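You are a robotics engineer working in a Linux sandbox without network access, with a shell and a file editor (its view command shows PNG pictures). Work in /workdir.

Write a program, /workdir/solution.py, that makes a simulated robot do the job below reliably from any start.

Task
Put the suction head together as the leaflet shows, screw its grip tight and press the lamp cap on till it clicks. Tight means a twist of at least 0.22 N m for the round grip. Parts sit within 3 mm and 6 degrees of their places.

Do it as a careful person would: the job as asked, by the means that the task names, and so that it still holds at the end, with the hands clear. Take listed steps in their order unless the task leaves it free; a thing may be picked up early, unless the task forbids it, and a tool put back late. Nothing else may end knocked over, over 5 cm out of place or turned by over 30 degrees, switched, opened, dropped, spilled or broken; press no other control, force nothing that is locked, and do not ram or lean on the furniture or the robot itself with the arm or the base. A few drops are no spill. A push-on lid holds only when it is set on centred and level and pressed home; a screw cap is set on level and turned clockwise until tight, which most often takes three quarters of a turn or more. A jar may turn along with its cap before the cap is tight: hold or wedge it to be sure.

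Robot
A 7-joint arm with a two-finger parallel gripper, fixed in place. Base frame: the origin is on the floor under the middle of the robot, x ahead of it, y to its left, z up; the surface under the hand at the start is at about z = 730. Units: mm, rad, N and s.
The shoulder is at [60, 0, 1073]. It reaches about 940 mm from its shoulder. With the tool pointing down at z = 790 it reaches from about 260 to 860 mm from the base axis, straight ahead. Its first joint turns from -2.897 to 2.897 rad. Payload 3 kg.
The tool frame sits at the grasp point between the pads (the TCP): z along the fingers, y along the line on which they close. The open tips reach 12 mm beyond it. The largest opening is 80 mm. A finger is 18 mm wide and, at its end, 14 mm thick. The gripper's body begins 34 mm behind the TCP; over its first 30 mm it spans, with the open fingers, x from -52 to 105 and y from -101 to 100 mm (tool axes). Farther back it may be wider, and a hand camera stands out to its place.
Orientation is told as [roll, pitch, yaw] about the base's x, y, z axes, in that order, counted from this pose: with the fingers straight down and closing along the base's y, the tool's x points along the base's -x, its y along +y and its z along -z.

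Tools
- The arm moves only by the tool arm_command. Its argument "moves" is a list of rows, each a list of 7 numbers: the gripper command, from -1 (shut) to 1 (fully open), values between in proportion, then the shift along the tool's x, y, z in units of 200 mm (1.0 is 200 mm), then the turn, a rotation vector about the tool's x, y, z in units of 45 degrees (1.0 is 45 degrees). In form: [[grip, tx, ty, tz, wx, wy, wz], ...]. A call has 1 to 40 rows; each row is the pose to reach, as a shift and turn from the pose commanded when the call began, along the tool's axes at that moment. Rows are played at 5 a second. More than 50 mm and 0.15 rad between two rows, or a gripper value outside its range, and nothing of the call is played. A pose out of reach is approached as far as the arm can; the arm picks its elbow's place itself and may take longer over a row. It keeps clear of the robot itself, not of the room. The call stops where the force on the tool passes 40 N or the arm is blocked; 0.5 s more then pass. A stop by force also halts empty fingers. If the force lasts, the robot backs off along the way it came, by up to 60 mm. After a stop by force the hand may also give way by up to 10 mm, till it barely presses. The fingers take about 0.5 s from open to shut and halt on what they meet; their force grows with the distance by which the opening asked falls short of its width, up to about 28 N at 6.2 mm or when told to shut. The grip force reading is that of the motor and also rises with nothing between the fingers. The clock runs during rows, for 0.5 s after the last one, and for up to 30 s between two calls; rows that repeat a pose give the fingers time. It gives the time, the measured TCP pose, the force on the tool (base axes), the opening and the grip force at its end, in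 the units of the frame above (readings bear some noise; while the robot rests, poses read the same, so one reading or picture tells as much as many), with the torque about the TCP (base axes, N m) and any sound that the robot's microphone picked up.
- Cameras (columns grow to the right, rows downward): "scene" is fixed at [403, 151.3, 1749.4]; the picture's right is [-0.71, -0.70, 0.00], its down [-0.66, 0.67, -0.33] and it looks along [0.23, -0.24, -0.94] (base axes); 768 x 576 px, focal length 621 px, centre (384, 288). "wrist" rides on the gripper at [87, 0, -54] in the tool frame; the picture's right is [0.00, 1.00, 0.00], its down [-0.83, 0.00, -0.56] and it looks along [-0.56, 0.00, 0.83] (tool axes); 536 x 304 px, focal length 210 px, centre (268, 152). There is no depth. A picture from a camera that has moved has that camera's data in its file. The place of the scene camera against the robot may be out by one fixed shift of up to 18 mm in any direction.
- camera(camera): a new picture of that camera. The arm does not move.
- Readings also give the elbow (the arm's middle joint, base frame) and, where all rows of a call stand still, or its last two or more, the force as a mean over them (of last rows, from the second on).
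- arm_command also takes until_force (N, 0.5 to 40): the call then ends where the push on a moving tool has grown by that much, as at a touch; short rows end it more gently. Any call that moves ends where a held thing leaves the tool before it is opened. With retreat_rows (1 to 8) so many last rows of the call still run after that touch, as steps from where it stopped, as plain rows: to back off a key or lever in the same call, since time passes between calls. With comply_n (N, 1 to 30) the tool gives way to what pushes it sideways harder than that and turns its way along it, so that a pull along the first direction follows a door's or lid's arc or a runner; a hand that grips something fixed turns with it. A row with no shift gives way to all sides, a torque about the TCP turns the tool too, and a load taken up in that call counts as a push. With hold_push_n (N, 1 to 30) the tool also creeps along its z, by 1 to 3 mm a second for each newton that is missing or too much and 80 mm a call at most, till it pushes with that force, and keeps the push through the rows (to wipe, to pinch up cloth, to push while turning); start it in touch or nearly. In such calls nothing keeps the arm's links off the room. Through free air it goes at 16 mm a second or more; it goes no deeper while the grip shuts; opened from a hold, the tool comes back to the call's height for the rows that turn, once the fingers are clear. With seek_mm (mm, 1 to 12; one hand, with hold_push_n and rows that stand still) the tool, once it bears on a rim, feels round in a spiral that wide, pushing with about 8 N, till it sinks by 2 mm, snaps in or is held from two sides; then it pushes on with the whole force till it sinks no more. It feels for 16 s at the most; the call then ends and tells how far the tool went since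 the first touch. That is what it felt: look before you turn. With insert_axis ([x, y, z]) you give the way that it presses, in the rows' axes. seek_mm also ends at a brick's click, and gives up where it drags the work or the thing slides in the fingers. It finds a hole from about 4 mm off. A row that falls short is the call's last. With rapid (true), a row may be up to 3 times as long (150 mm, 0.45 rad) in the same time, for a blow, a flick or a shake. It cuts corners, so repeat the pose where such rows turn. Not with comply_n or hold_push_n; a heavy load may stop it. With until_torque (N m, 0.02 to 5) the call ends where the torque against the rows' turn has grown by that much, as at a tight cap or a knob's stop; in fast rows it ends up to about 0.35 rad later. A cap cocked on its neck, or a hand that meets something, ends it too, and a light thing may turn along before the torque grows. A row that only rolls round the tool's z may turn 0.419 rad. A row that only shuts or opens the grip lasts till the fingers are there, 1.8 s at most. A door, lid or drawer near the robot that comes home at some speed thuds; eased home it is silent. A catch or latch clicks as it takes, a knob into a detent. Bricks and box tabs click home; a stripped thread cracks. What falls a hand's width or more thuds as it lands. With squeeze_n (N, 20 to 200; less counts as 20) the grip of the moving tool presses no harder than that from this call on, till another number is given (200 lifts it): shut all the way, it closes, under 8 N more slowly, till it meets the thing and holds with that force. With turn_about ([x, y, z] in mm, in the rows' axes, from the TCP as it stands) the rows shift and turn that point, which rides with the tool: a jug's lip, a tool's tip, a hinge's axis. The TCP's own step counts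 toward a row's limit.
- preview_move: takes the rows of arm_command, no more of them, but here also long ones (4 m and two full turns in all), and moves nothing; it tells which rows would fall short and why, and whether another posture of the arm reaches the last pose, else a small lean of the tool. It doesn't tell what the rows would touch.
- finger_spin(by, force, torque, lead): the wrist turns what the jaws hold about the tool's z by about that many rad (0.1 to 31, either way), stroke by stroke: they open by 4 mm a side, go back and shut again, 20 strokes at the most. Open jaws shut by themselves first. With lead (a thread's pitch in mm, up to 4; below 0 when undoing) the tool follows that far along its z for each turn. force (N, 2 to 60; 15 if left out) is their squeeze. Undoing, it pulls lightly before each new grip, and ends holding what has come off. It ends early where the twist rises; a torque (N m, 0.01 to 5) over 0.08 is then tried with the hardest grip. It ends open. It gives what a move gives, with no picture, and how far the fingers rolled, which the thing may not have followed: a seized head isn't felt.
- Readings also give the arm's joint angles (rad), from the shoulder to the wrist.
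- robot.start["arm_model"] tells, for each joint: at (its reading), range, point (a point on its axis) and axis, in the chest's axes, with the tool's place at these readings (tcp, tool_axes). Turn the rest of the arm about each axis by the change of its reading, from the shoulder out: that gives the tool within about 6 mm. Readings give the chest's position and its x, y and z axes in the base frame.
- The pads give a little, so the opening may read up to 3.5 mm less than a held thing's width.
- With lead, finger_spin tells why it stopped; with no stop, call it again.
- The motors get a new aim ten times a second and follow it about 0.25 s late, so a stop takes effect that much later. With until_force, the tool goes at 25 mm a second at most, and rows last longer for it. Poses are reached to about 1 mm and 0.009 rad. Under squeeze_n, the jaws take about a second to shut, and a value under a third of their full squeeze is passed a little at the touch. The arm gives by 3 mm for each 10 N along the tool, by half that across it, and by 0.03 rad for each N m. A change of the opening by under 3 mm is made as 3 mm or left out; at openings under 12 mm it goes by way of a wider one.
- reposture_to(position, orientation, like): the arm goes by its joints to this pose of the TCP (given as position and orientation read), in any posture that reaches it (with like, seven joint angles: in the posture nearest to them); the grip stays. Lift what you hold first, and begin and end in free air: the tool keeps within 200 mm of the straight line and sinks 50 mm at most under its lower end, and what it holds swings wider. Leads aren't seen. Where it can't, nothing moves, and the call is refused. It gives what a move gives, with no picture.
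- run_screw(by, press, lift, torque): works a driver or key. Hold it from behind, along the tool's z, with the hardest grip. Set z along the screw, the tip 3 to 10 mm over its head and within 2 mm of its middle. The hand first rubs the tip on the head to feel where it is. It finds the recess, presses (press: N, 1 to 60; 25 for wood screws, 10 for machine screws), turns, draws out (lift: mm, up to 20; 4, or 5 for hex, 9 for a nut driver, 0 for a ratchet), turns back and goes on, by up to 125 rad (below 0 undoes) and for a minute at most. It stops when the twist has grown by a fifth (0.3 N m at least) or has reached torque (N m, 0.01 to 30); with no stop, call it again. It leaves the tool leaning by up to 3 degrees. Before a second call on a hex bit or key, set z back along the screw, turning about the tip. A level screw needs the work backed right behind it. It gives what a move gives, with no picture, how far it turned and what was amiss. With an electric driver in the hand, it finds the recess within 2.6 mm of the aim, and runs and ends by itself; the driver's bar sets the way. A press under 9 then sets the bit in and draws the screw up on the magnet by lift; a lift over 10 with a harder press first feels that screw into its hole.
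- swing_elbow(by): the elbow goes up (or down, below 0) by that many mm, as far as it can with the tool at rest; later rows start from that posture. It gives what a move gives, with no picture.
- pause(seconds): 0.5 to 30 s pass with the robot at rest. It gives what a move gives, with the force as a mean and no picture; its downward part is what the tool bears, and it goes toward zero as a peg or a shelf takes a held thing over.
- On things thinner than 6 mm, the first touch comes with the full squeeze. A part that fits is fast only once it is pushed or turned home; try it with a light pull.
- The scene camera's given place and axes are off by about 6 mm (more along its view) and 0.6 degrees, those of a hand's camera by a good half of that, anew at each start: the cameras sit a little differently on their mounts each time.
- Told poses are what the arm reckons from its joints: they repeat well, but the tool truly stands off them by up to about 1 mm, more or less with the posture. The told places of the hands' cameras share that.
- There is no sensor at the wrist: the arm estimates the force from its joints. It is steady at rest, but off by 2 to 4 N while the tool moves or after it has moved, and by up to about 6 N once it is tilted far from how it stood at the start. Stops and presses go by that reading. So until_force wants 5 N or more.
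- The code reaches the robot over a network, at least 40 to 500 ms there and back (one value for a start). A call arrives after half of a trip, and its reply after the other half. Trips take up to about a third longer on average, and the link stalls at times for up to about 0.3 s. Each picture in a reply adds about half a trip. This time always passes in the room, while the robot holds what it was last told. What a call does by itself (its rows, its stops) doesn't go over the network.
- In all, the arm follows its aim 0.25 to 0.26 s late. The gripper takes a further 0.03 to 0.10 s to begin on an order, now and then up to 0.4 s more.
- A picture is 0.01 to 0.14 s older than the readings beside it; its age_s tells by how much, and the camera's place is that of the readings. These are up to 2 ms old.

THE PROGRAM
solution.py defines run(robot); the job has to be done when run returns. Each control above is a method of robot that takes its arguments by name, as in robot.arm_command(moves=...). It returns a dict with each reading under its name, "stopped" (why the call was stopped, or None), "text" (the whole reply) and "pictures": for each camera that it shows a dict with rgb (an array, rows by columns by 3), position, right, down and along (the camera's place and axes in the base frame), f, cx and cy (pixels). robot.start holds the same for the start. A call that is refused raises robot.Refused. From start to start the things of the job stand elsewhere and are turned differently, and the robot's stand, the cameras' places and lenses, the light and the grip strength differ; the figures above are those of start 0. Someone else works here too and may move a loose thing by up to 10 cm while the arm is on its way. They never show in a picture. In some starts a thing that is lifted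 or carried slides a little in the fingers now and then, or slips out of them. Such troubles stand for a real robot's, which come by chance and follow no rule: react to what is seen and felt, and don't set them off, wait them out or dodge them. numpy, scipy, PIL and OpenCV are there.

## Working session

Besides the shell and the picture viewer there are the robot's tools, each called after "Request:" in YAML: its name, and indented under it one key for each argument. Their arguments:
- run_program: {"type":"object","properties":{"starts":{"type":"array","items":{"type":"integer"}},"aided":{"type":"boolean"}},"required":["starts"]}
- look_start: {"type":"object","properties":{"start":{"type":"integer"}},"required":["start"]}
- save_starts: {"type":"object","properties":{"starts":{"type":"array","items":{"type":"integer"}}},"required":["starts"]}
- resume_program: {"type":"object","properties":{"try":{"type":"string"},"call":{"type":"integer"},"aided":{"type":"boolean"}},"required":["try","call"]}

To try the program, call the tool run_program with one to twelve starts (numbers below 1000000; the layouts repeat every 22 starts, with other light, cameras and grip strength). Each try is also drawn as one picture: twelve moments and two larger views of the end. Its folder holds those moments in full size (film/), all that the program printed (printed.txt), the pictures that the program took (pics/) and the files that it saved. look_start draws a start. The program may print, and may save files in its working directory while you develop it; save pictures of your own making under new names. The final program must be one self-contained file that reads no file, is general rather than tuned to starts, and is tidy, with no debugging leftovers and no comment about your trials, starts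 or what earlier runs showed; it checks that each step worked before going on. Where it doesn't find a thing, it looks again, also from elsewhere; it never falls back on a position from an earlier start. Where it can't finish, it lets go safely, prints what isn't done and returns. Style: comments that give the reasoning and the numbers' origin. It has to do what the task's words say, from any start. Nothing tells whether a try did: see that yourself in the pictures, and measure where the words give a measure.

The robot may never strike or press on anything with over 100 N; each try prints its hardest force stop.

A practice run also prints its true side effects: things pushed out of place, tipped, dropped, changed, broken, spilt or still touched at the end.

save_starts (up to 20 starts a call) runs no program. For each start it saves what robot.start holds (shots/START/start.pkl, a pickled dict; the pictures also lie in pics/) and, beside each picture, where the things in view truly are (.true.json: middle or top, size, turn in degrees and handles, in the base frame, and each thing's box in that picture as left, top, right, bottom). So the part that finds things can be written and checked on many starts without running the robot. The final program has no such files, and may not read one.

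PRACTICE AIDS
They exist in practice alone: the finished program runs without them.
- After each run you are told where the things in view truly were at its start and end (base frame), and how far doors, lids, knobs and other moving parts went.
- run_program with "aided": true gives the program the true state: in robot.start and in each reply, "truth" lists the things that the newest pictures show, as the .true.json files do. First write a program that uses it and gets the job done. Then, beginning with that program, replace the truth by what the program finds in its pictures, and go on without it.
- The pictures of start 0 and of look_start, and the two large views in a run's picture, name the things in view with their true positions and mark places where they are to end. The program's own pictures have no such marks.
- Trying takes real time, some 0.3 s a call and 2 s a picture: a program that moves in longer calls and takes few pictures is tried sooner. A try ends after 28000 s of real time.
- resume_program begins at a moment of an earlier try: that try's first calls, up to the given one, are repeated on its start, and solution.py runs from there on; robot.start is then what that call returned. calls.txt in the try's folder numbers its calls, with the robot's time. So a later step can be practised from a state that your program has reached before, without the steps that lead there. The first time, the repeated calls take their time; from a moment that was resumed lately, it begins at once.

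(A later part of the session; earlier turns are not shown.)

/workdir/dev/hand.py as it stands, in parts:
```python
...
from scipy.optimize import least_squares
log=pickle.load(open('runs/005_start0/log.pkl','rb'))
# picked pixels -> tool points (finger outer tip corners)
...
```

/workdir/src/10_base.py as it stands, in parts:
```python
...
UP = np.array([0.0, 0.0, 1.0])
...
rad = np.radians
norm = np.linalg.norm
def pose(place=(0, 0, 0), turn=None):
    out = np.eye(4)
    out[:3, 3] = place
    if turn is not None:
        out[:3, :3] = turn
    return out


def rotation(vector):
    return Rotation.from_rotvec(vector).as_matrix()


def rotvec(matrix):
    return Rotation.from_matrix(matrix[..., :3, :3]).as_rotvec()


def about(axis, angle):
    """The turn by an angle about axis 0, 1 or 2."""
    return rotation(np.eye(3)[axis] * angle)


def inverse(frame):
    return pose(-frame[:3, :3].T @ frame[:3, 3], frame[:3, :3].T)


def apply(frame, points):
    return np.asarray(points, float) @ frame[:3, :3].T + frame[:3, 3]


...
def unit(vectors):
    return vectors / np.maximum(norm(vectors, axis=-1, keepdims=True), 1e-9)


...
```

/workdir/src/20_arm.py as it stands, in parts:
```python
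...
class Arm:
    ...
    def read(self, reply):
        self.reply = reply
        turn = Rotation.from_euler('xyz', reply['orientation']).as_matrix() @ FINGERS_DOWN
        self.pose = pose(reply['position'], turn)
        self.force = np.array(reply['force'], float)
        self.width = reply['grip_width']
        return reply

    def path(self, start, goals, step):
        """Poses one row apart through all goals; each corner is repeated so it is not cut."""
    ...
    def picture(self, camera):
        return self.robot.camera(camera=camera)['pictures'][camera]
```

View /workdir/pics/v.png

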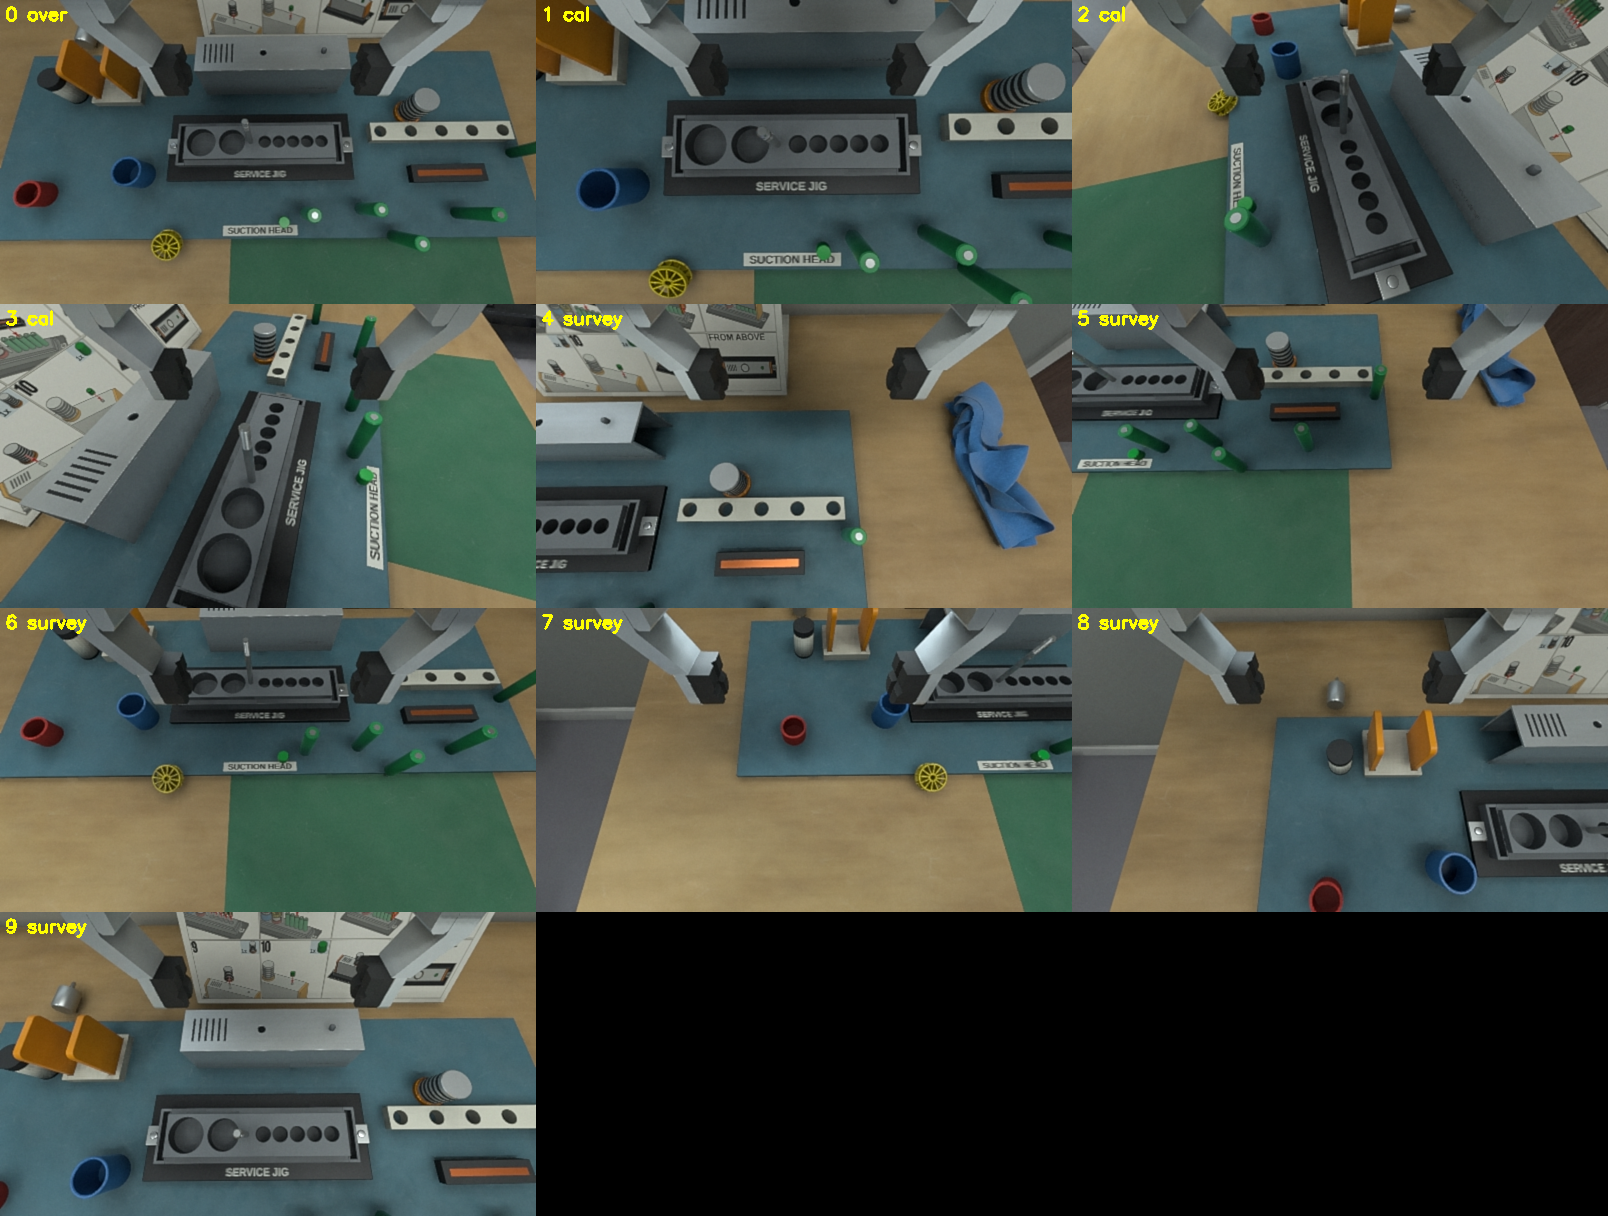

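View /workdir/pics/v2.png

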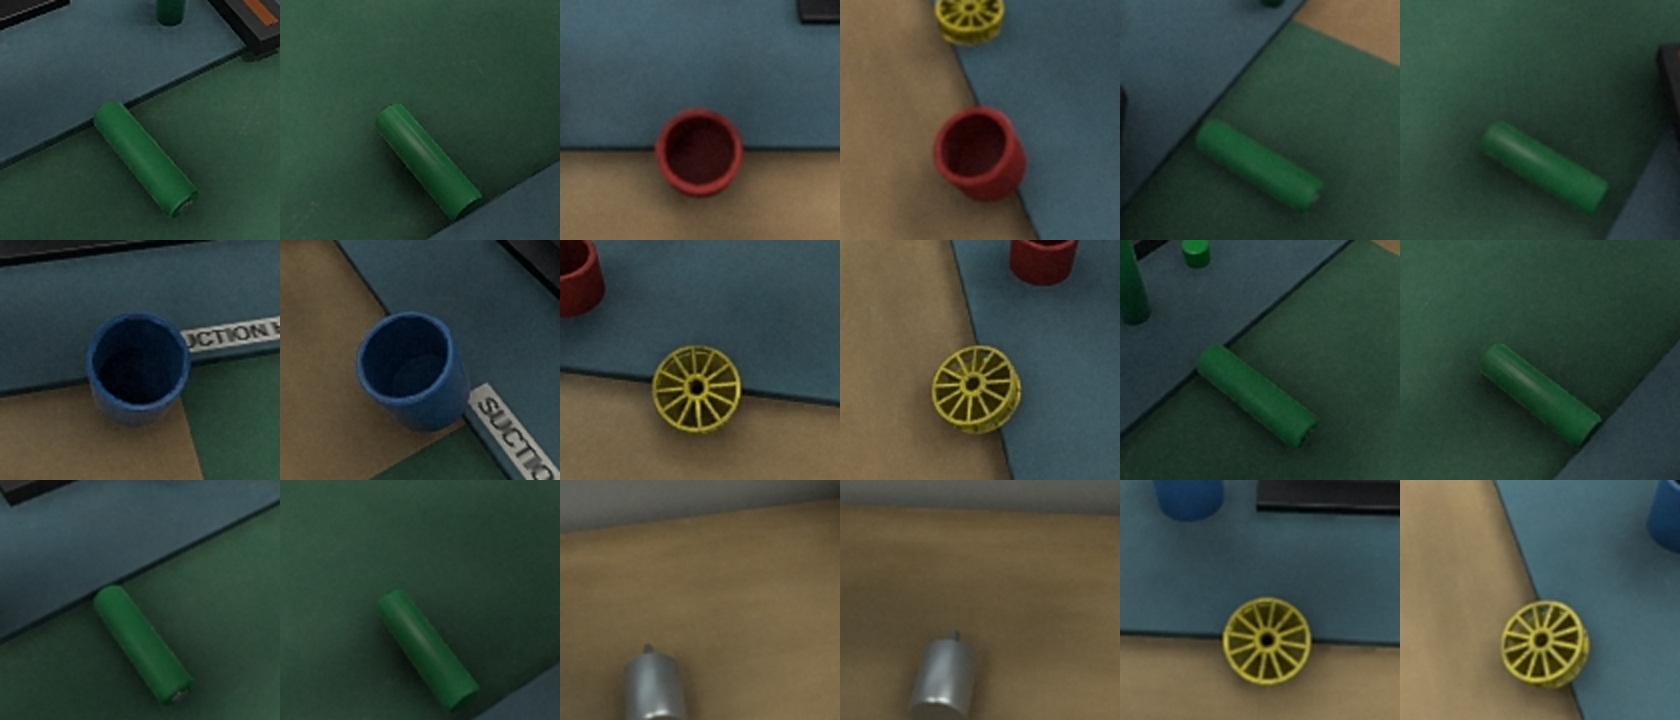

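```bash
cd /workdir && cat > src/30_shapes.py <<'E'


# ----------------------------------------------------------------------------------------------
# Shapes: every thing is a few rods and boxes in its own frame, with the origin under its middle.
# ----------------------------------------------------------------------------------------------

def spread(low, high, gap):
    """Middles of equal steps of about that gap, and the step's length."""
    count = max(1, int(round((high - low) / gap)))
    return low + (np.arange(count) + 0.5) * (high - low) / count, (high - low) / count


def slab(origin, rays, low, high):
    """Where rays enter and leave the space between two planes, as multiples of the rays."""
    rays = np.where(np.abs(rays) < 1e-9, 1e-9, rays)
    a, b = (low - origin) / rays, (high - origin) / rays
    return np.minimum(a, b), np.maximum(a, b)


class Rod:
    """An upright cylinder. One of no height is a mark on a face, such as a hole's mouth."""

    def __init__(self, radius, z0, z1, colour, x=0.0, top=None):
        self.radius, self.colour, self.top = radius, colour, top or colour
        self.flat = z1 == z0
        z0, z1 = (z0 - 0.1, z1 + 0.1) if self.flat else (z0, z1)
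        self.axis = np.array([x, 0.0, 0.0])
        self.low, self.high = np.array([x - radius, -radius, z0]), np.array([x + radius, radius, z1])

    def ring(self, count):
        angles = (np.arange(count) + 0.5) * 2 * np.pi / count
        return np.stack([np.cos(angles), np.sin(angles), 0 * angles], 1)

    def corners(self):
        return np.vstack([self.axis + self.radius * self.ring(16) + z * UP
                          for z in (self.low[2], self.high[2])])

    def faces(self, gap):
        """Yields (points, normals, area for each point, colour)."""
        out = self.ring(max(6, int(2 * np.pi * self.radius / gap)))
        heights, step = spread(self.low[2], self.high[2], gap)
        for z in [] if self.flat else heights:
            yield (self.axis + self.radius * out + z * UP, out,
                   2 * np.pi * self.radius * step / len(out), self.colour)
        radii, step = spread(0, self.radius, gap)
        for r in radii:
            out = self.ring(max(3, int(2 * np.pi * r / gap)))
            for z, side, colour in ((self.low[2], -1, self.colour), (self.high[2], 1, self.top)):
                yield (self.axis + r * out + z * UP, 0 * out + side * UP,
                       2 * np.pi * r * step / len(out), colour)

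    def edges(self, eye, gap):
        """Yields (points, tangents) of the rims and of the outline as seen from the eye."""
        out = self.ring(max(8, int(2 * np.pi * self.radius / gap)))
        for z in [(self.low[2] + self.high[2]) / 2] if self.flat else [self.low[2], self.high[2]]:
            yield self.axis + self.radius * out + z * UP, np.cross(UP, out)
        away = eye[:2] - self.axis[:2]
        if not self.flat and norm(away) > 1.5 * self.radius:
            heights = spread(self.low[2], self.high[2], gap)[0][:, None] * UP
            for side in (1, -1):
                angle = np.arctan2(away[1], away[0]) + side * np.arccos(self.radius / norm(away))
                foot = self.axis + self.radius * np.array([np.cos(angle), np.sin(angle), 0])
                yield foot + heights, 0 * heights + UP

    def distance(self, points):
        out = np.stack([norm(points[..., :2] - self.axis[:2], axis=-1) - self.radius,
                        np.maximum(self.low[2] - points[..., 2], points[..., 2] - self.high[2])], -1)
        return norm(np.maximum(out, 0), axis=-1) + np.minimum(out.max(-1), 0)

    def crossing(self, origin, rays):
        enter, leave = slab(origin[2], rays[:, 2], self.low[2], self.high[2])
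        o, d = origin[:2] - self.axis[:2], rays[:, :2]
        a, b = (d * d).sum(1) + 1e-12, d @ o
        root = np.sqrt(np.maximum(b * b - a * (o @ o - self.radius ** 2), 0))
        return np.maximum(enter, (-b - root) / a), np.minimum(leave, (-b + root) / a)


class Box:
    """A box given by its spans along x, y and z. One of no height is a mark on a face."""

    def __init__(self, xs, ys, zs, colour):
        self.colour = colour
        self.flat = zs[0] == zs[1]
        spans = np.sort([xs, ys, np.add(zs, (-0.1, 0.1)) if self.flat else zs], axis=1).astype(float)
        self.low, self.high = spans[:, 0], spans[:, 1]

    def corners(self):
        return np.array(list(itertools.product(*zip(self.low, self.high))))

    def grid(self, gap, fixed):
        """Points over the axes that are not fixed, and the measure that each stands for."""
        spans = [([fixed[k]], 1) if k in fixed else spread(self.low[k], self.high[k], gap)
                 for k in range(3)]
        points = np.stack(np.meshgrid(*[s[0] for s in spans]), -1).reshape(-1, 3)
        return points, np.prod([s[1] for s in spans])

    def faces(self, gap):
        for k in [2] if self.flat else range(3):
            for side, bound in ((-1, self.low), (1, self.high)):
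                points, area = self.grid(gap, {k: bound[k]})
                yield points, 0 * points + side * np.eye(3)[k], area, self.colour

    def edges(self, eye, gap):
        for k in range(2 if self.flat else 3):
            i, j = [n for n in range(3) if n != k]
            bounds = [(self.low[n], self.high[n]) for n in (i, j)]
            if self.flat:
                bounds[1] = [np.mean(bounds[1])]
            for a, b in itertools.product(*bounds):
                points = self.grid(gap, {i: a, j: b})[0]
                yield points, 0 * points + np.eye(3)[k]

    def distance(self, points):
        out = np.maximum(self.low - points, points - self.high)
        return norm(np.maximum(out, 0), axis=-1) + np.minimum(out.max(-1), 0)

    def crossing(self, origin, rays):
        enter, leave = slab(origin, rays, self.low, self.high)
        return enter.max(1), leave.min(1)


class Shape:
    def __init__(self, *solids):
        self.solids = solids
        self.corners = np.vstack([s.corners() for s in solids])
        self.low, self.high = self.corners.min(0), self.corners.max(0)
        self.middle, self.reach = (self.low + self.high) / 2, norm(self.high - self.low) / 2
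        self.skins = {}

    def skin(self, gap):
        """Points on the outer surface with their normals, areas and colours."""
        if gap not in self.skins:
            rows = [(p, n, np.full(len(p), a), np.full(len(p), COLOUR_INDEX[c]))
                    for s in self.solids for p, n, a, c in s.faces(gap)]
            points, normals, areas, colours = (np.concatenate(r) for r in zip(*rows))
            outer = self.distance(points + 0.05 * normals) > 0
            self.skins[gap] = points[outer], normals[outer], areas[outer], colours[outer]
        return self.skins[gap]

    def distance(self, points):
        return np.min([s.distance(points) for s in self.solids], axis=0)

    def hides(self, eye, points):
        """Which points have a solid between them and the eye (both in the shape's frame)."""
        rays = points - eye
        slack = 0.8 / norm(rays, axis=1)        # a point on the surface does not hide itself
        hidden = np.zeros(len(points), bool)
        for solid in self.solids:
            if not solid.flat:
                enter, leave = solid.crossing(eye, rays)
                hidden |= np.minimum(leave, 1) - np.maximum(enter, 0) > slack
        return hidden

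    def edges(self, eye, gap):
        """The edges that show from the eye: points and tangents."""
        rows = [edge for solid in self.solids for edge in solid.edges(eye, gap)]
        points, tangents = (np.vstack(r) for r in zip(*rows))
        shown = ~self.hides(eye, points)
        return points[shown], tangents[shown]


class Thing:
    """A shape at a place."""

    def __init__(self, shape, frame):
        self.shape, self.frame = shape, frame

    @property
    def middle(self):
        return apply(self.frame, self.shape.middle)

    @property
    def top(self):
        return apply(self.frame, self.shape.corners)[:, 2].max()
E
cat > src/35_models.py <<'E'


# ----------------------------------------------------------------------------------------------
# The kit, measured from the hand camera's pictures
# ----------------------------------------------------------------------------------------------

COLOUR_INDEX = {n: i for i, n in enumerate('board wood mat red blue yellow green orange white grey dark'.split())}
TABLE_Z, BOARD_Z = 730.0, 738.0

# The chassis: x runs from the cup's end to the cells' end, z counts from the board.
DECK, LEDGE, POST_TOP = 32.0, 24.0, 110.0
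CUP_X, MOUNT_X, POST_X, PANEL_X = -87.0, -41.0, -13.0, 118.0
CELL_XS = [8.0 + 21.0 * k for k in range(5)]
CHASSIS = Shape(
    Box((-145, 145), (-55, 55), (0, 7), 'dark'),
    Box((-126, 126), (-33, 33), (7, LEDGE), 'grey'),
    Box((-112, 112), (-25, 25), (LEDGE, DECK), 'grey'),
    Rod(4, DECK, POST_TOP, 'grey', x=POST_X),
    Rod(21.4, DECK, DECK, 'dark', x=CUP_X), Rod(19.4, DECK, DECK, 'dark', x=MOUNT_X),
    *[Rod(9.3, DECK, DECK, 'dark', x=x) for x in CELL_XS],
    *[Box((s * 113.7, s * 122.4), (-29.5, 29.5), (LEDGE, LEDGE), 'dark') for s in (1, -1)])

def make_shapes(d):
    return dict(
    cup=Shape(Rod(d['cup_r'], 0, d['cup_h'], 'blue'), Rod(d['cup_i'], d['cup_h'], d['cup_h'], 'blue')),
    mount=Shape(Rod(d['mount_r'], 0, d['mount_h'], 'red'), Rod(d['mount_i'], d['mount_h'], d['mount_h'], 'red')),
    filter=Shape(Rod(d['filter_r0'], 0, d['filter_z0'], 'dark'), Rod(d['filter_r1'], d['filter_z0'], d['filter_z1'], 'white'), Rod(d['filter_r2'], d['filter_z1'], d['filter_h'], 'dark')),
    motor=Shape(Rod(d['motor_r'], 0, d['motor_z'], 'grey'), Rod(d['motor_s'], d['motor_z'], d['motor_h'], 'grey')),
    impeller=Shape(Rod(d['impeller_r'], 0, d['impeller_h'], 'yellow'), Rod(d['impeller_i'], d['impeller_h'], d['impeller_h'], 'yellow')),
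    cell=Shape(Rod(d['cell_r'], 0, d['cell_z'], 'green'), Rod(d['cell_n'], d['cell_z'], d['cell_h'], 'grey')),
    cap=Shape(Rod(d['cap_r'], 0, d['cap_h'], 'green'), Rod(4, 0, 0, 'green')),
    grip=Shape(Rod(d['grip_r0'], 0, d['grip_z0'], 'orange'), Rod(d['grip_r1'], d['grip_z0'], d['grip_z1'], 'dark'), Rod(d['grip_r2'], d['grip_z1'], d['grip_h'], 'grey')),
    bar=Shape(Box((-d['bar_x'], d['bar_x']), (-d['bar_y'], d['bar_y']), (0, d['bar_h']), 'dark'), Box((-d['bar_sx'], d['bar_sx']), (-d['bar_sy'], d['bar_sy']), (d['bar_h'], d['bar_h']), 'orange')),
    panel=Shape(Box((-d['panel_x'], d['panel_x']), (-d['panel_y'], d['panel_y']), (0, d['panel_h']), 'orange')),
    cover=Shape(Box((-d['cover_x'], d['cover_x']), (-d['cover_y'], d['cover_y']), (0, d['cover_z']), 'grey'), Rod(d['cover_pr'], d['cover_z'], d['cover_h'], 'grey', x=d['cover_px']),
        Rod(d['cover_hr'], d['cover_z'], d['cover_z'], 'dark', x=d['cover_hx']),
        *[Box((d['cover_v0'] + k * d['cover_vp'] - d['cover_vw'], d['cover_v0'] + k * d['cover_vp'] + d['cover_vw']), (-d['cover_vy'], d['cover_vy']), (d['cover_z'], d['cover_z']), 'dark') for k in range(6)]))
DIMS=dict(cup_r=21,cup_h=42,cup_i=18,mount_r=19,mount_h=28,mount_i=15.5,filter_r0=17.5,filter_z0=3,filter_r1=16.8,filter_z1=45,filter_r2=17.5,filter_h=55,motor_r=15,motor_z=42,motor_s=2.5,motor_h=56,
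impeller_r=20,impeller_h=13,impeller_i=3,cell_r=9,cell_z=64,cell_n=4,cell_h=65,cap_r=8,cap_h=13,grip_r0=21,grip_z0=5,grip_r1=18,grip_z1=48,grip_r2=18.5,grip_h=52,bar_x=56,bar_y=13.5,bar_h=13,bar_sx=50,bar_sy=4,
panel_x=4,panel_y=29,panel_h=85,cover_x=112.5,cover_y=29,cover_z=68,cover_pr=3.5,cover_h=75,cover_px=75,cover_hr=5,cover_hx=-13,cover_v0=-97,cover_vp=8,cover_vw=1.3,cover_vy=16)
SHAPES=make_shapes(DIMS)


def fingers(opening):
    """Both cranked fingers in the tool frame: pad, two steps of the crank, and root."""
    steps = [(9, 0, 14, -5, 12), (10, 7, 21, -13, -5), (11, 12, 28, -24, -13), (12, 4, 28, -36, -24)]
    return Shape(*[Box((-x, x), (s * (opening / 2 + y0), s * (opening / 2 + y1)), (z0, z1), 'dark')
                   for x, y0, y1, z0, z1 in steps for s in (1, -1)])
E
cat > src/40_fit.py <<'E'


# ----------------------------------------------------------------------------------------------
# Pictures, and the exact fit of a shape to their edges
# ----------------------------------------------------------------------------------------------

class View:
    """A picture with its camera. The mount's error is a small pose in the camera's own axes."""

    def __init__(self, picture, mount=np.eye(4), hand=None):
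        axes = np.stack([picture['right'], picture['down'], picture['along']], 1)
        self.told = pose(picture['position'], Rotation.from_matrix(axes).as_matrix())
        self.frame = self.told @ mount
        self.focal = picture['f']
        self.centre = np.array([picture['cx'], picture['cy']]) - 0.5
        self.image = cv2.GaussianBlur(picture['rgb'].astype(np.float32), (0, 0), 0.7)
        self.size = np.array(self.image.shape[1::-1])
        self.hand = hand                        # the fingers, which show in the hand camera

    @property
    def eye(self):
        return self.frame[:3, 3]

    def project(self, points):
        local = (points - self.eye) @ self.frame[:3, :3]
        return self.centre + self.focal * local[..., :2] / np.maximum(local[..., 2:], 1.0)

    def rays(self, pixels):
        flat = (pixels - self.centre) / self.focal
        return np.concatenate([flat, np.ones_like(flat[..., :1])], -1) @ self.frame[:3, :3].T

    def shows(self, pixels, border=0):
        return ((pixels >= border) & (pixels <= self.size - 1 - border)).all(-1)

    def sample(self, pixels):
        pixels = pixels.astype(np.float32)
        return cv2.remap(self.image, pixels[..., 0], pixels[..., 1], cv2.INTER_CUBIC,
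                         borderMode=cv2.BORDER_REPLICATE)

    def hidden(self, points, things):
        """Which points lie behind one of the things or behind the fingers."""
        out = np.zeros(len(points), bool)
        rays = unit(points - self.eye)
        for thing in [*things, self.hand] if self.hand else things:
            if (norm(np.cross(rays, thing.middle - self.eye), axis=1) < thing.shape.reach).any():
                back = inverse(thing.frame)
                out |= thing.shape.hides(apply(back, self.eye), apply(back, points))
        return out


class EdgeMatch:
    """The edges of a thing in one view, each matched to the nearest clear edge of the picture."""

    def __init__(self, view, thing, others, search):
        depth = max(norm(thing.middle - view.eye), 60)
        gap = max(2.5 * depth / view.focal, thing.shape.reach / 40)
        points, tangents = thing.shape.edges(apply(inverse(thing.frame), view.eye), gap)
        points, tangents = apply(thing.frame, points), tangents @ thing.frame[:3, :3].T
        pixels = view.project(points)
        along = view.project(points + 0.1 * tangents) - pixels
        keep = view.shows(pixels, 3) & (norm(along, axis=1) > 0.02 * view.focal / depth)
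        keep[keep] = ~view.hidden(points[keep], others)
        self.points, pixels, along = points[keep], pixels[keep], unit(along[keep])
        across = along[:, ::-1] * [1, -1]
        self.offset, self.strength = self.search(view, pixels, along, across, search)
        # How far an edge moves across itself in the picture for each mm that its point moves.
        local = (self.points - view.eye) @ view.frame[:3, :3]
        inward = -(across * local[:, :2]).sum(1, keepdims=True) / local[:, 2:]
        self.slope = np.hstack([across, inward]) * view.focal / local[:, 2:] @ view.frame[:3, :3].T

    @staticmethod
    def search(view, pixels, along, across, search):
        if not len(pixels):
            return np.zeros(0), np.zeros(0)
        steps = np.arange(-search - 1, search + 1.01, 0.25)
        line = pixels[:, None] + steps[:, None] * across[:, None]
        colours = sum(view.sample(line + k * along[:, None]) for k in (-1, 0, 1)) / 3
        change = norm(colours[:, 4:] - colours[:, :-4], axis=2)     # over one pixel
        steps = steps[3:-3]
        left, here, right = change[:, :-2], change[:, 1:-1], change[:, 2:]
        peaks = here * ((here >= left) & (here > right))
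        pick = np.arange(len(pixels)), (np.sqrt(peaks) * np.exp(-(steps / search) ** 2)).argmax(1)
        bend = np.minimum(left[pick] - 2 * here[pick] + right[pick], -1e-6)
        between = np.clip((left[pick] - right[pick]) / bend / 2, -0.5, 0.5)
        return steps[pick[1]] + 0.25 * between, peaks[pick]

    def weights(self, scale):
        """Faint edges (grain gives up to 3 grey levels a pixel) and far ones count for little."""
        return np.clip((self.strength - 2.5) / 5, 0, 1) / (1 + (self.offset / scale) ** 2) ** 2

    def rows(self, pivot):
        """The offsets' change with a shift of the thing and with its turn about the pivot."""
        return np.hstack([self.slope, np.cross(self.points - pivot, self.slope)])


def nudged(frame, step, pivot):
    turn = rotation(step[3:])
    return pose(pivot + turn @ (frame[:3, 3] - pivot) + step[:3], turn @ frame[:3, :3])


def fit_edges(thing, views, others, slack, axes=np.eye(3), pivot=None, searches=(4, 3, 2, 1.5, 1.5)):
    """Moves a thing onto its edges in the views; returns its frame and how well they agree.

    slack: how far it may plausibly be from where it is now, as three shifts (mm) along the
    axes and three turns (degrees) about them, through the pivot. Zero holds it fast.
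    """
    pivot = thing.middle if pivot is None else pivot
    basis = np.kron(np.eye(2), axes) * np.r_[slack[:3], rad(slack[3:])]
    moved, amount = Thing(thing.shape, thing.frame), np.zeros(6)
    for search in searches:
        matches = [EdgeMatch(view, moved, others, search) for view in views]
        rows = np.vstack([m.rows(pivot + (basis @ amount)[:3]) for m in matches]) @ basis
        offsets = np.concatenate([m.offset for m in matches])
        weighted = rows.T * np.concatenate([m.weights(0.7 * search) for m in matches])
        amount = amount + np.linalg.solve(weighted @ rows + np.eye(6), weighted @ offsets - amount)
        moved.frame = nudged(thing.frame, basis @ amount, pivot)
    return moved.frame, edge_support(moved, views, others)


def edge_support(thing, views, others):
    """For each edge point that should show, from 0 to 1: whether the pictures have it there."""
    return np.concatenate([EdgeMatch(view, thing, others, 1.5).weights(1.2) for view in views])


def calibrate(chassis, views):
    """Finds the chassis and the error of the hand camera's mount together, from several sides."""
    mount = np.eye(4)
    firmness = np.diag(np.r_[[1e-3] * 3, 1e9, 1e9, 1, [1e-2] * 3, [1e3] * 3])   # the chassis is level
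    for search in (6, 6, 4, 4, 3, 2, 2, 1.5, 1.5):
        normal, right = firmness.copy(), np.zeros(12)
        for view in views:
            match = EdgeMatch(view, chassis, [], search)
            own = -match.rows(view.eye) @ np.kron(np.eye(2), view.frame[:3, :3])
            rows = np.hstack([match.rows(chassis.middle), own])
            weighted = rows.T * match.weights(0.7 * search)
            normal, right = normal + weighted @ rows, right + weighted @ match.offset
        step = np.linalg.solve(normal, right)
        chassis.frame = nudged(chassis.frame, step[:6], chassis.middle)
        mount = mount @ pose(step[6:9], rotation(step[9:]))
        for view in views:
            view.frame = view.told @ mount
    return mount
E
cat > dev/common.py <<'E'
import glob,json,pickle,re,os,time
from PIL import Image
NAMES={'dust cup':'cup','filter cartridge':'filter','motor mount':'mount','fan motor':'motor','impeller':'impeller','battery cell':'cell','contact bar':'bar','end panel':'panel','head cover':'cover','round grip':'grip','lamp cap':'cap'}
NOMINAL=pose([87,0,-54],np.array([[0,1,0],[-.827,0,-.5622],[-.5622,0,.827]]).T)
def load_pics(run):
    out=[]
    for f in sorted(glob.glob(f'{run}/pics/*_wrist.json'))[1:]:
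        c={k:(np.array(v) if isinstance(v,list) else v) for k,v in json.load(open(f)).items()}; c['rgb']=np.array(Image.open(f[:-4]+'png').convert('RGB')); out.append(c)
    return out
def mkview(c,mount=np.eye(4),width=80):
    v=View(c,mount); v.hand=Thing(fingers(width),v.told@inverse(NOMINAL)); return v
def truth(s):
    th={}
    for k in (s%22,s%22+22):
        for cam in ('scene','wrist'):
            f=f'/workdir/shots/{k}/pics/000_{cam}.true.json'
            if os.path.exists(f):
                for t in json.load(open(f))['things']:
                    if t['name'] in NAMES and not any(n==NAMES[t['name']] and norm(np.subtract(c,t['centre']))<5 for n,c in th): th[NAMES[t['name']],tuple(t['centre'])]=t
    return [(k[0],t) for k,t in th.items()]
def true_chassis(s):
    ps=[t for n,t in truth(s) if n=='panel']; R=about(2,rad(ps[0]['yaw'])); m=np.mean([t['centre'] for t in ps],0)
    return pose([*(m+R@[240,-112,0])[:2],738],R)
def draw(view,things,others=(),sc=2,col=(0,255,255)):
    im=cv2.resize(np.clip(view.image*1.4,0,255).astype(np.uint8)[...,::-1],None,fx=sc,fy=sc,interpolation=cv2.INTER_CUBIC)
    for t in things:
        m=EdgeMatch(view,t,[o for o in others if o is not t],1.5)
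        for u,w in zip(view.project(m.points),m.weights(1.2)): cv2.circle(im,(int((u[0]+.5)*sc),int((u[1]+.5)*sc)),1 if sc>2 else 0,col if w>.3 else (0,0,255),-1)
    return im
def tile(ims,nc,f='/workdir/pics/v.png'):
    ims=list(ims)
    while len(ims)%nc: ims.append(ims[0]*0)
    cv2.imwrite(f,np.vstack([np.hstack(ims[i:i+nc]) for i in range(0,len(ims),nc)]))
np.set_printoptions(suppress=True,linewidth=200)
E
cat > dev/t_cal.py <<'E'
for f in ['src/10_base.py','src/20_arm.py','src/30_shapes.py','src/35_models.py','src/40_fit.py','dev/common.py']: exec(open(f).read())
out={}
for s in [0,1,3,6,8,15,17,18,21,33,35,42]:
    P=load_pics(f'runs/006_start{s}' if s else 'runs/005_start0')
    V=[mkview(c) for c in (P[:4] if s else P[:11])]
    T=true_chassis(s); ch=Thing(CHASSIS,T.copy()); t=time.time()
    M=calibrate(ch,V); d=inverse(T)@ch.frame
    print(s,d[:3,3].round(2),np.degrees(rotvec(d)).round(2),'mount',M[:3,3].round(2),np.degrees(rotvec(M)).round(2),[edge_support(ch,[v],[]).mean().round(2).item() for v in V[:4]],round(time.time()-t,2))
    for v in V[:4]:
        F,_=fit_edges(ch,[v],[],(3,3,3,0,0,1)); print('    ',(inverse(ch.frame)@F)[:3,3].round(2),end='')
    print(); out[s]=(M,ch.frame)
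pickle.dump(out,open('dev/cal.pkl','wb'))
E
python3 dev/t_cal.py
```

```text
0 [0.82 0.81 0.9 ] [ 0.    0.   -0.14] mount [ 0.03 -1.16 -2.02] [ 0.14  0.04 -0.05] [0.77, 0.79, 0.88, 0.8] 0.65
     [-0.02  0.33 -0.17]     [ 0.19 -0.06 -0.14]     [0.31 0.01 0.11]     [-0.04 -0.17 -0.16]
1 [-0.89  1.82  0.94] [ 0.   -0.   -0.11] mount [2.39 0.94 0.23] [ 0.25 -0.31 -0.07] [0.76, 0.89, 0.84, 0.86] 0.27
     [ 0.03  0.18 -0.11]     [-0.08 -0.04  0.09]     [-0.    0.03 -0.24]     [ 0.07 -0.01 -0.11]
3 [1.37 1.57 1.24] [ 0.  -0.   0.4] mount [ 0.95 -2.5  -0.44] [-0.31  0.2  -0.23] [0.87, 0.92, 0.82, 0.84] 0.29
     [-0.01 -0.06  0.06]     [ 0.14  0.01 -0.01]     [-0.13  0.03 -0.24]     [-0.1  -0.01  0.27]
6 [-3.04  1.42  0.91] [ 0.   -0.   -0.06] mount [ 0.07  2.91 -0.77] [0.09 0.12 0.04] [0.78, 0.92, 0.88, 0.87] 0.25
     [-0.04  0.01  0.17]     [ 0.   -0.01 -0.02]     [ 0.01 -0.    0.03]     [ 0.06  0.02 -0.17]
8 [0.58 2.27 1.11] [ 0.   -0.    0.21] mount [0.83 0.53 2.68] [ 0.18  0.11 -0.11] [0.81, 0.92, 0.89, 0.9] 0.26
     [-0.03  0.07  0.02]     [ 0.06 -0.01 -0.09]     [-0.02 -0.02  0.03]     [-0.05  0.01  0.08]
15 [-1.28  0.37  0.73] [ 0.  -0.   0.4] mount [-1.54 -4.53  2.61] [-0.13 -0.   -0.44] [0.83, 0.91, 0.91, 0.91] 0.26
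     [-0.09 -0.05  0.21]     [ 0.28 -0.    0.14]     [-0.11 -0.02 -0.11]     [-0.07  0.05 -0.09]
17 [-0.43 -0.61  1.08] [-0.   -0.    0.21] mount [ 0.81  3.46 -5.64] [ 0.18  0.14 -0.48] [0.82, 0.92, 0.91, 0.92] 0.25
     [-0.06  0.11 -0.06]     [ 0.15 -0.03  0.18]     [-0.05 -0.03 -0.06]     [-0.02  0.04 -0.24]
18 [ 1.65 -0.11  1.08] [ 0.   -0.    0.36] mount [-0.52  0.99  1.4 ] [-0.2   0.51 -0.47] [0.82, 0.92, 0.84, 0.86] 0.26
     [ 0.12 -0.12  0.26]     [-0.02  0.    0.1 ]     [-0.08  0.06 -0.23]     [-0.01  0.03  0.01]
21 [1.22 1.5  1.17] [ 0.   -0.    0.17] mount [ 1.09 -0.05  2.72] [0.14 0.49 0.07] [0.85, 0.87, 0.82, 0.81] 0.28
     [-0.03 -0.01 -0.09]     [-0.01 -0.    0.11]     [-0.05  0.08 -0.32]     [ 0.   -0.03  0.13]
33 [-1.03 -1.05  0.12] [ 0.   -0.    0.02] mount [ 0.84 -0.45  4.54] [-0.34 -0.23 -0.42] [0.8, 0.91, 0.9, 0.91] 0.27
     [ 0.06 -0.11 -0.03]     [-0.02  0.02  0.33]     [-0.06  0.03 -0.09]     [ 0.06  0.06 -0.34]
35 [ 0.11 -2.63 -6.45] [-0.    0.   -0.51] mount [ 2.44 -4.67  7.37] [-1.28 -0.27  0.48] [0.72, 0.25, 0.77, 0.75] 0.26
     [ 0.03 -0.74  0.81]     [-0.29 -3.79  0.44]     [-0.57  0.11 -0.83]     [-0.33  0.06 -0.92]
42 [1.56 1.57 1.2 ] [ 0.   0.  -0.2] mount [ 1.58  3.06 -1.19] [0.09 0.14 0.18] [0.8, 0.92, 0.83, 0.87] 0.27
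     [ 0.05  0.   -0.09]     [-0.07  0.01  0.12]     [0.03 0.01 0.05]     [ 0.11  0.04 -0.27]
```

```bash
cd /workdir; ls; ls src dev runs; wc -l src/* dev/*.py; cat src/10_base.py src/20_arm.py
```

```text
dev
pics
runs
shots
solution.py
src
start0
tab.py
dev:
cal.pkl
common.py
fitjig.py
hand.py
lib0.py
mont.py
t_cal.py
tri.py

runs:
002_start1
004_start0
005_start0
006_start1
006_start15
006_start17
006_start18
006_start21
006_start3
006_start33
006_start35
006_start42
006_start6
006_start8

src:
10_base.py
20_arm.py
30_shapes.py
35_models.py
40_fit.py
90_collect.py
  108 src/10_base.py
   80 src/20_arm.py
  174 src/30_shapes.py
   48 src/35_models.py
  142 src/40_fit.py
   47 src/90_collect.py
   34 dev/common.py
   67 dev/fitjig.py
   22 dev/hand.py
   29 dev/lib0.py
   12 dev/mont.py
   12 dev/t_cal.py
   16 dev/tri.py
  791 total
import itertools

import cv2
import numpy as np
from scipy.ndimage import map_coordinates
from scipy.spatial.transform import Rotation


# ----------------------------------------------------------------------------------------------
# Poses are 4 x 4 matrices in the base frame; lengths are in mm.
# ----------------------------------------------------------------------------------------------

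UP = np.array([0.0, 0.0, 1.0])
FINGERS_DOWN = np.diag([-1.0, 1.0, -1.0])      # the tool's axes at orientation [0, 0, 0]
SHOULDER = np.array([60.0, 0.0, 1073.0])
rad = np.radians
norm = np.linalg.norm


def pose(place=(0, 0, 0), turn=None):
    out = np.eye(4)
    out[:3, 3] = place
    if turn is not None:
        out[:3, :3] = turn
    return out


def rotation(vector):
    return Rotation.from_rotvec(vector).as_matrix()


def rotvec(matrix):
    return Rotation.from_matrix(matrix[..., :3, :3]).as_rotvec()


def about(axis, angle):
    """The turn by an angle about axis 0, 1 or 2."""
    return rotation(np.eye(3)[axis] * angle)


def inverse(frame):
    return pose(-frame[:3, :3].T @ frame[:3, 3], frame[:3, :3].T)


def apply(frame, points):
    return np.asarray(points, float) @ frame[:3, :3].T + frame[:3, 3]


def shifted(frame, by):
    return pose(frame[:3, 3] + by, frame[:3, :3])


def at_height(frame, z):
    return pose([*frame[:2, 3], z], frame[:3, :3])


def unit(vectors):
    return vectors / np.maximum(norm(vectors, axis=-1, keepdims=True), 1e-9)


def angle_between(a, b):
    return float(np.arccos(np.clip(unit(a) @ unit(b), -1, 1)))


def swing(a, b):
    """The shortest turn that takes direction a to direction b, as a rotation vector."""
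    axis = np.cross(a, b)
    if norm(axis) < 1e-6:
        axis = np.cross(a, np.eye(3)[np.argmin(np.abs(a))])
    return unit(axis) * angle_between(a, b)


def heading(frame):
    return float(np.arctan2(frame[1, 0], frame[0, 0]))


def lean(frame):
    return angle_between(frame[:3, 2], UP)


def level(frame):
    """The same pose with its z axis swung upright."""
    return pose(frame[:3, 3], rotation(swing(frame[:3, 2], UP)) @ frame[:3, :3])


def wrap(angle):
    return (angle + np.pi) % (2 * np.pi) - np.pi


def tool_turn(yaw, tilt=0.0):
    """Fingers down, turned by yaw; a positive tilt raises the camera's side of the hand."""
    return about(2, yaw) @ FINGERS_DOWN @ about(1, tilt)


def azimuth(place):
    return float(np.arctan2(place[1], place[0] - SHOULDER[0]))


def split_turn(tool):
    """A tool's turn as (swing from straight down, yaw).

    The last joint allows yaws from -119 to 209 degrees off the arm's azimuth, so the yaw is
    counted round the middle of that range: blending two of them never winds past a stop.
    """
    tip = swing(-UP, tool[:3, 2])
    flat = rotation(-tip) @ tool[:3, :3] @ FINGERS_DOWN
    middle = azimuth(tool[:3, 3]) + rad(45)
    return tip, middle + wrap(heading(flat) - middle)


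# ----------------------------------------------------------------------------------------------
# The arm
# ----------------------------------------------------------------------------------------------

class Trouble(Exception):
    """A step did not work out; the text says what was seen or felt."""


class Arm:
    """Moves to absolute poses, by rows that count from the pose last commanded."""

    ROW_MM, ROW_RAD = 46.0, 0.135               # a little under a row's limits of 50 mm, 0.15 rad
    FULL = 80.0                                 # the largest opening

    def __init__(self, robot):
        self.robot = robot
        self.read(robot.start)
        self.aim = self.pose.copy()
        self.opening = self.FULL

    def read(self, reply):
        self.reply = reply
        turn = Rotation.from_euler('xyz', reply['orientation']).as_matrix() @ FINGERS_DOWN
        self.pose = pose(reply['position'], turn)
        self.force = np.array(reply['force'], float)
        self.width = reply['grip_width']
        return reply

    def path(self, start, goals, step):
        """Poses one row apart through all goals; each corner is repeated so it is not cut."""
        out = []
        for goal in goals:
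            (tip0, yaw0), (tip1, yaw1) = split_turn(start), split_turn(goal)
            shift = goal[:3, 3] - start[:3, 3]
            count = int(np.ceil(max(norm(shift) / step, 1e-6,
                                    np.hypot(norm(tip1 - tip0), yaw1 - yaw0) / self.ROW_RAD)))
            for k in np.arange(1, count + 1) / count:
                turn = rotation(tip0 + k * (tip1 - tip0)) @ tool_turn(yaw0 + k * (yaw1 - yaw0))
                out.append(pose(start[:3, 3] + k * shift, turn))
            out.append(goal)
            start = goal
        return out

    def rows(self, poses):
        grip = 2 * np.clip(self.opening, 0, self.FULL) / self.FULL - 1
        steps = [inverse(self.aim) @ p for p in poses]
        return [[float(v) for v in (grip, *s[:3, 3] / 200, *rotvec(s) / rad(45))] for s in steps]

    def play(self, poses, **options):
        """Plays the poses; returns why the arm stopped short, or None."""
        while poses:
            # A call has 40 rows at most, and a rotation vector is unambiguous under half a turn.
            turned = [norm(rotvec(inverse(self.aim) @ p)) > 2.8 for p in poses[:40]]
            count = turned.index(True) if any(turned) else len(turned)
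            reply = self.read(self.robot.arm_command(moves=self.rows(poses[:count]), **options))
            self.aim, poses = poses[count - 1], poses[count:]
            miss = inverse(self.aim) @ self.pose
            short = norm(miss[:3, 3]) > 5 or norm(rotvec(miss)) > 0.04
            if reply['stopped'] or short or 'commanded pose is now' in reply['text']:
                self.aim = self.pose.copy()     # the robot then counts from where it stands
                return reply['stopped'] or 'the arm fell short'
        return None

    def move(self, *goals, step=ROW_MM, **options):
        return self.play(self.path(self.aim, goals, step), **options)

    def go(self, *goals, step=ROW_MM):
        """A move through free air, which has to arrive."""
        stopped = self.move(*goals, step=step)
        if stopped:
            raise Trouble(stopped)

    def set_jaws(self, opening, **options):
        self.opening = opening
        return self.play([self.aim] * 2, **options)

    def picture(self, camera):
        return self.robot.camera(camera=camera)['pictures'][camera]
```

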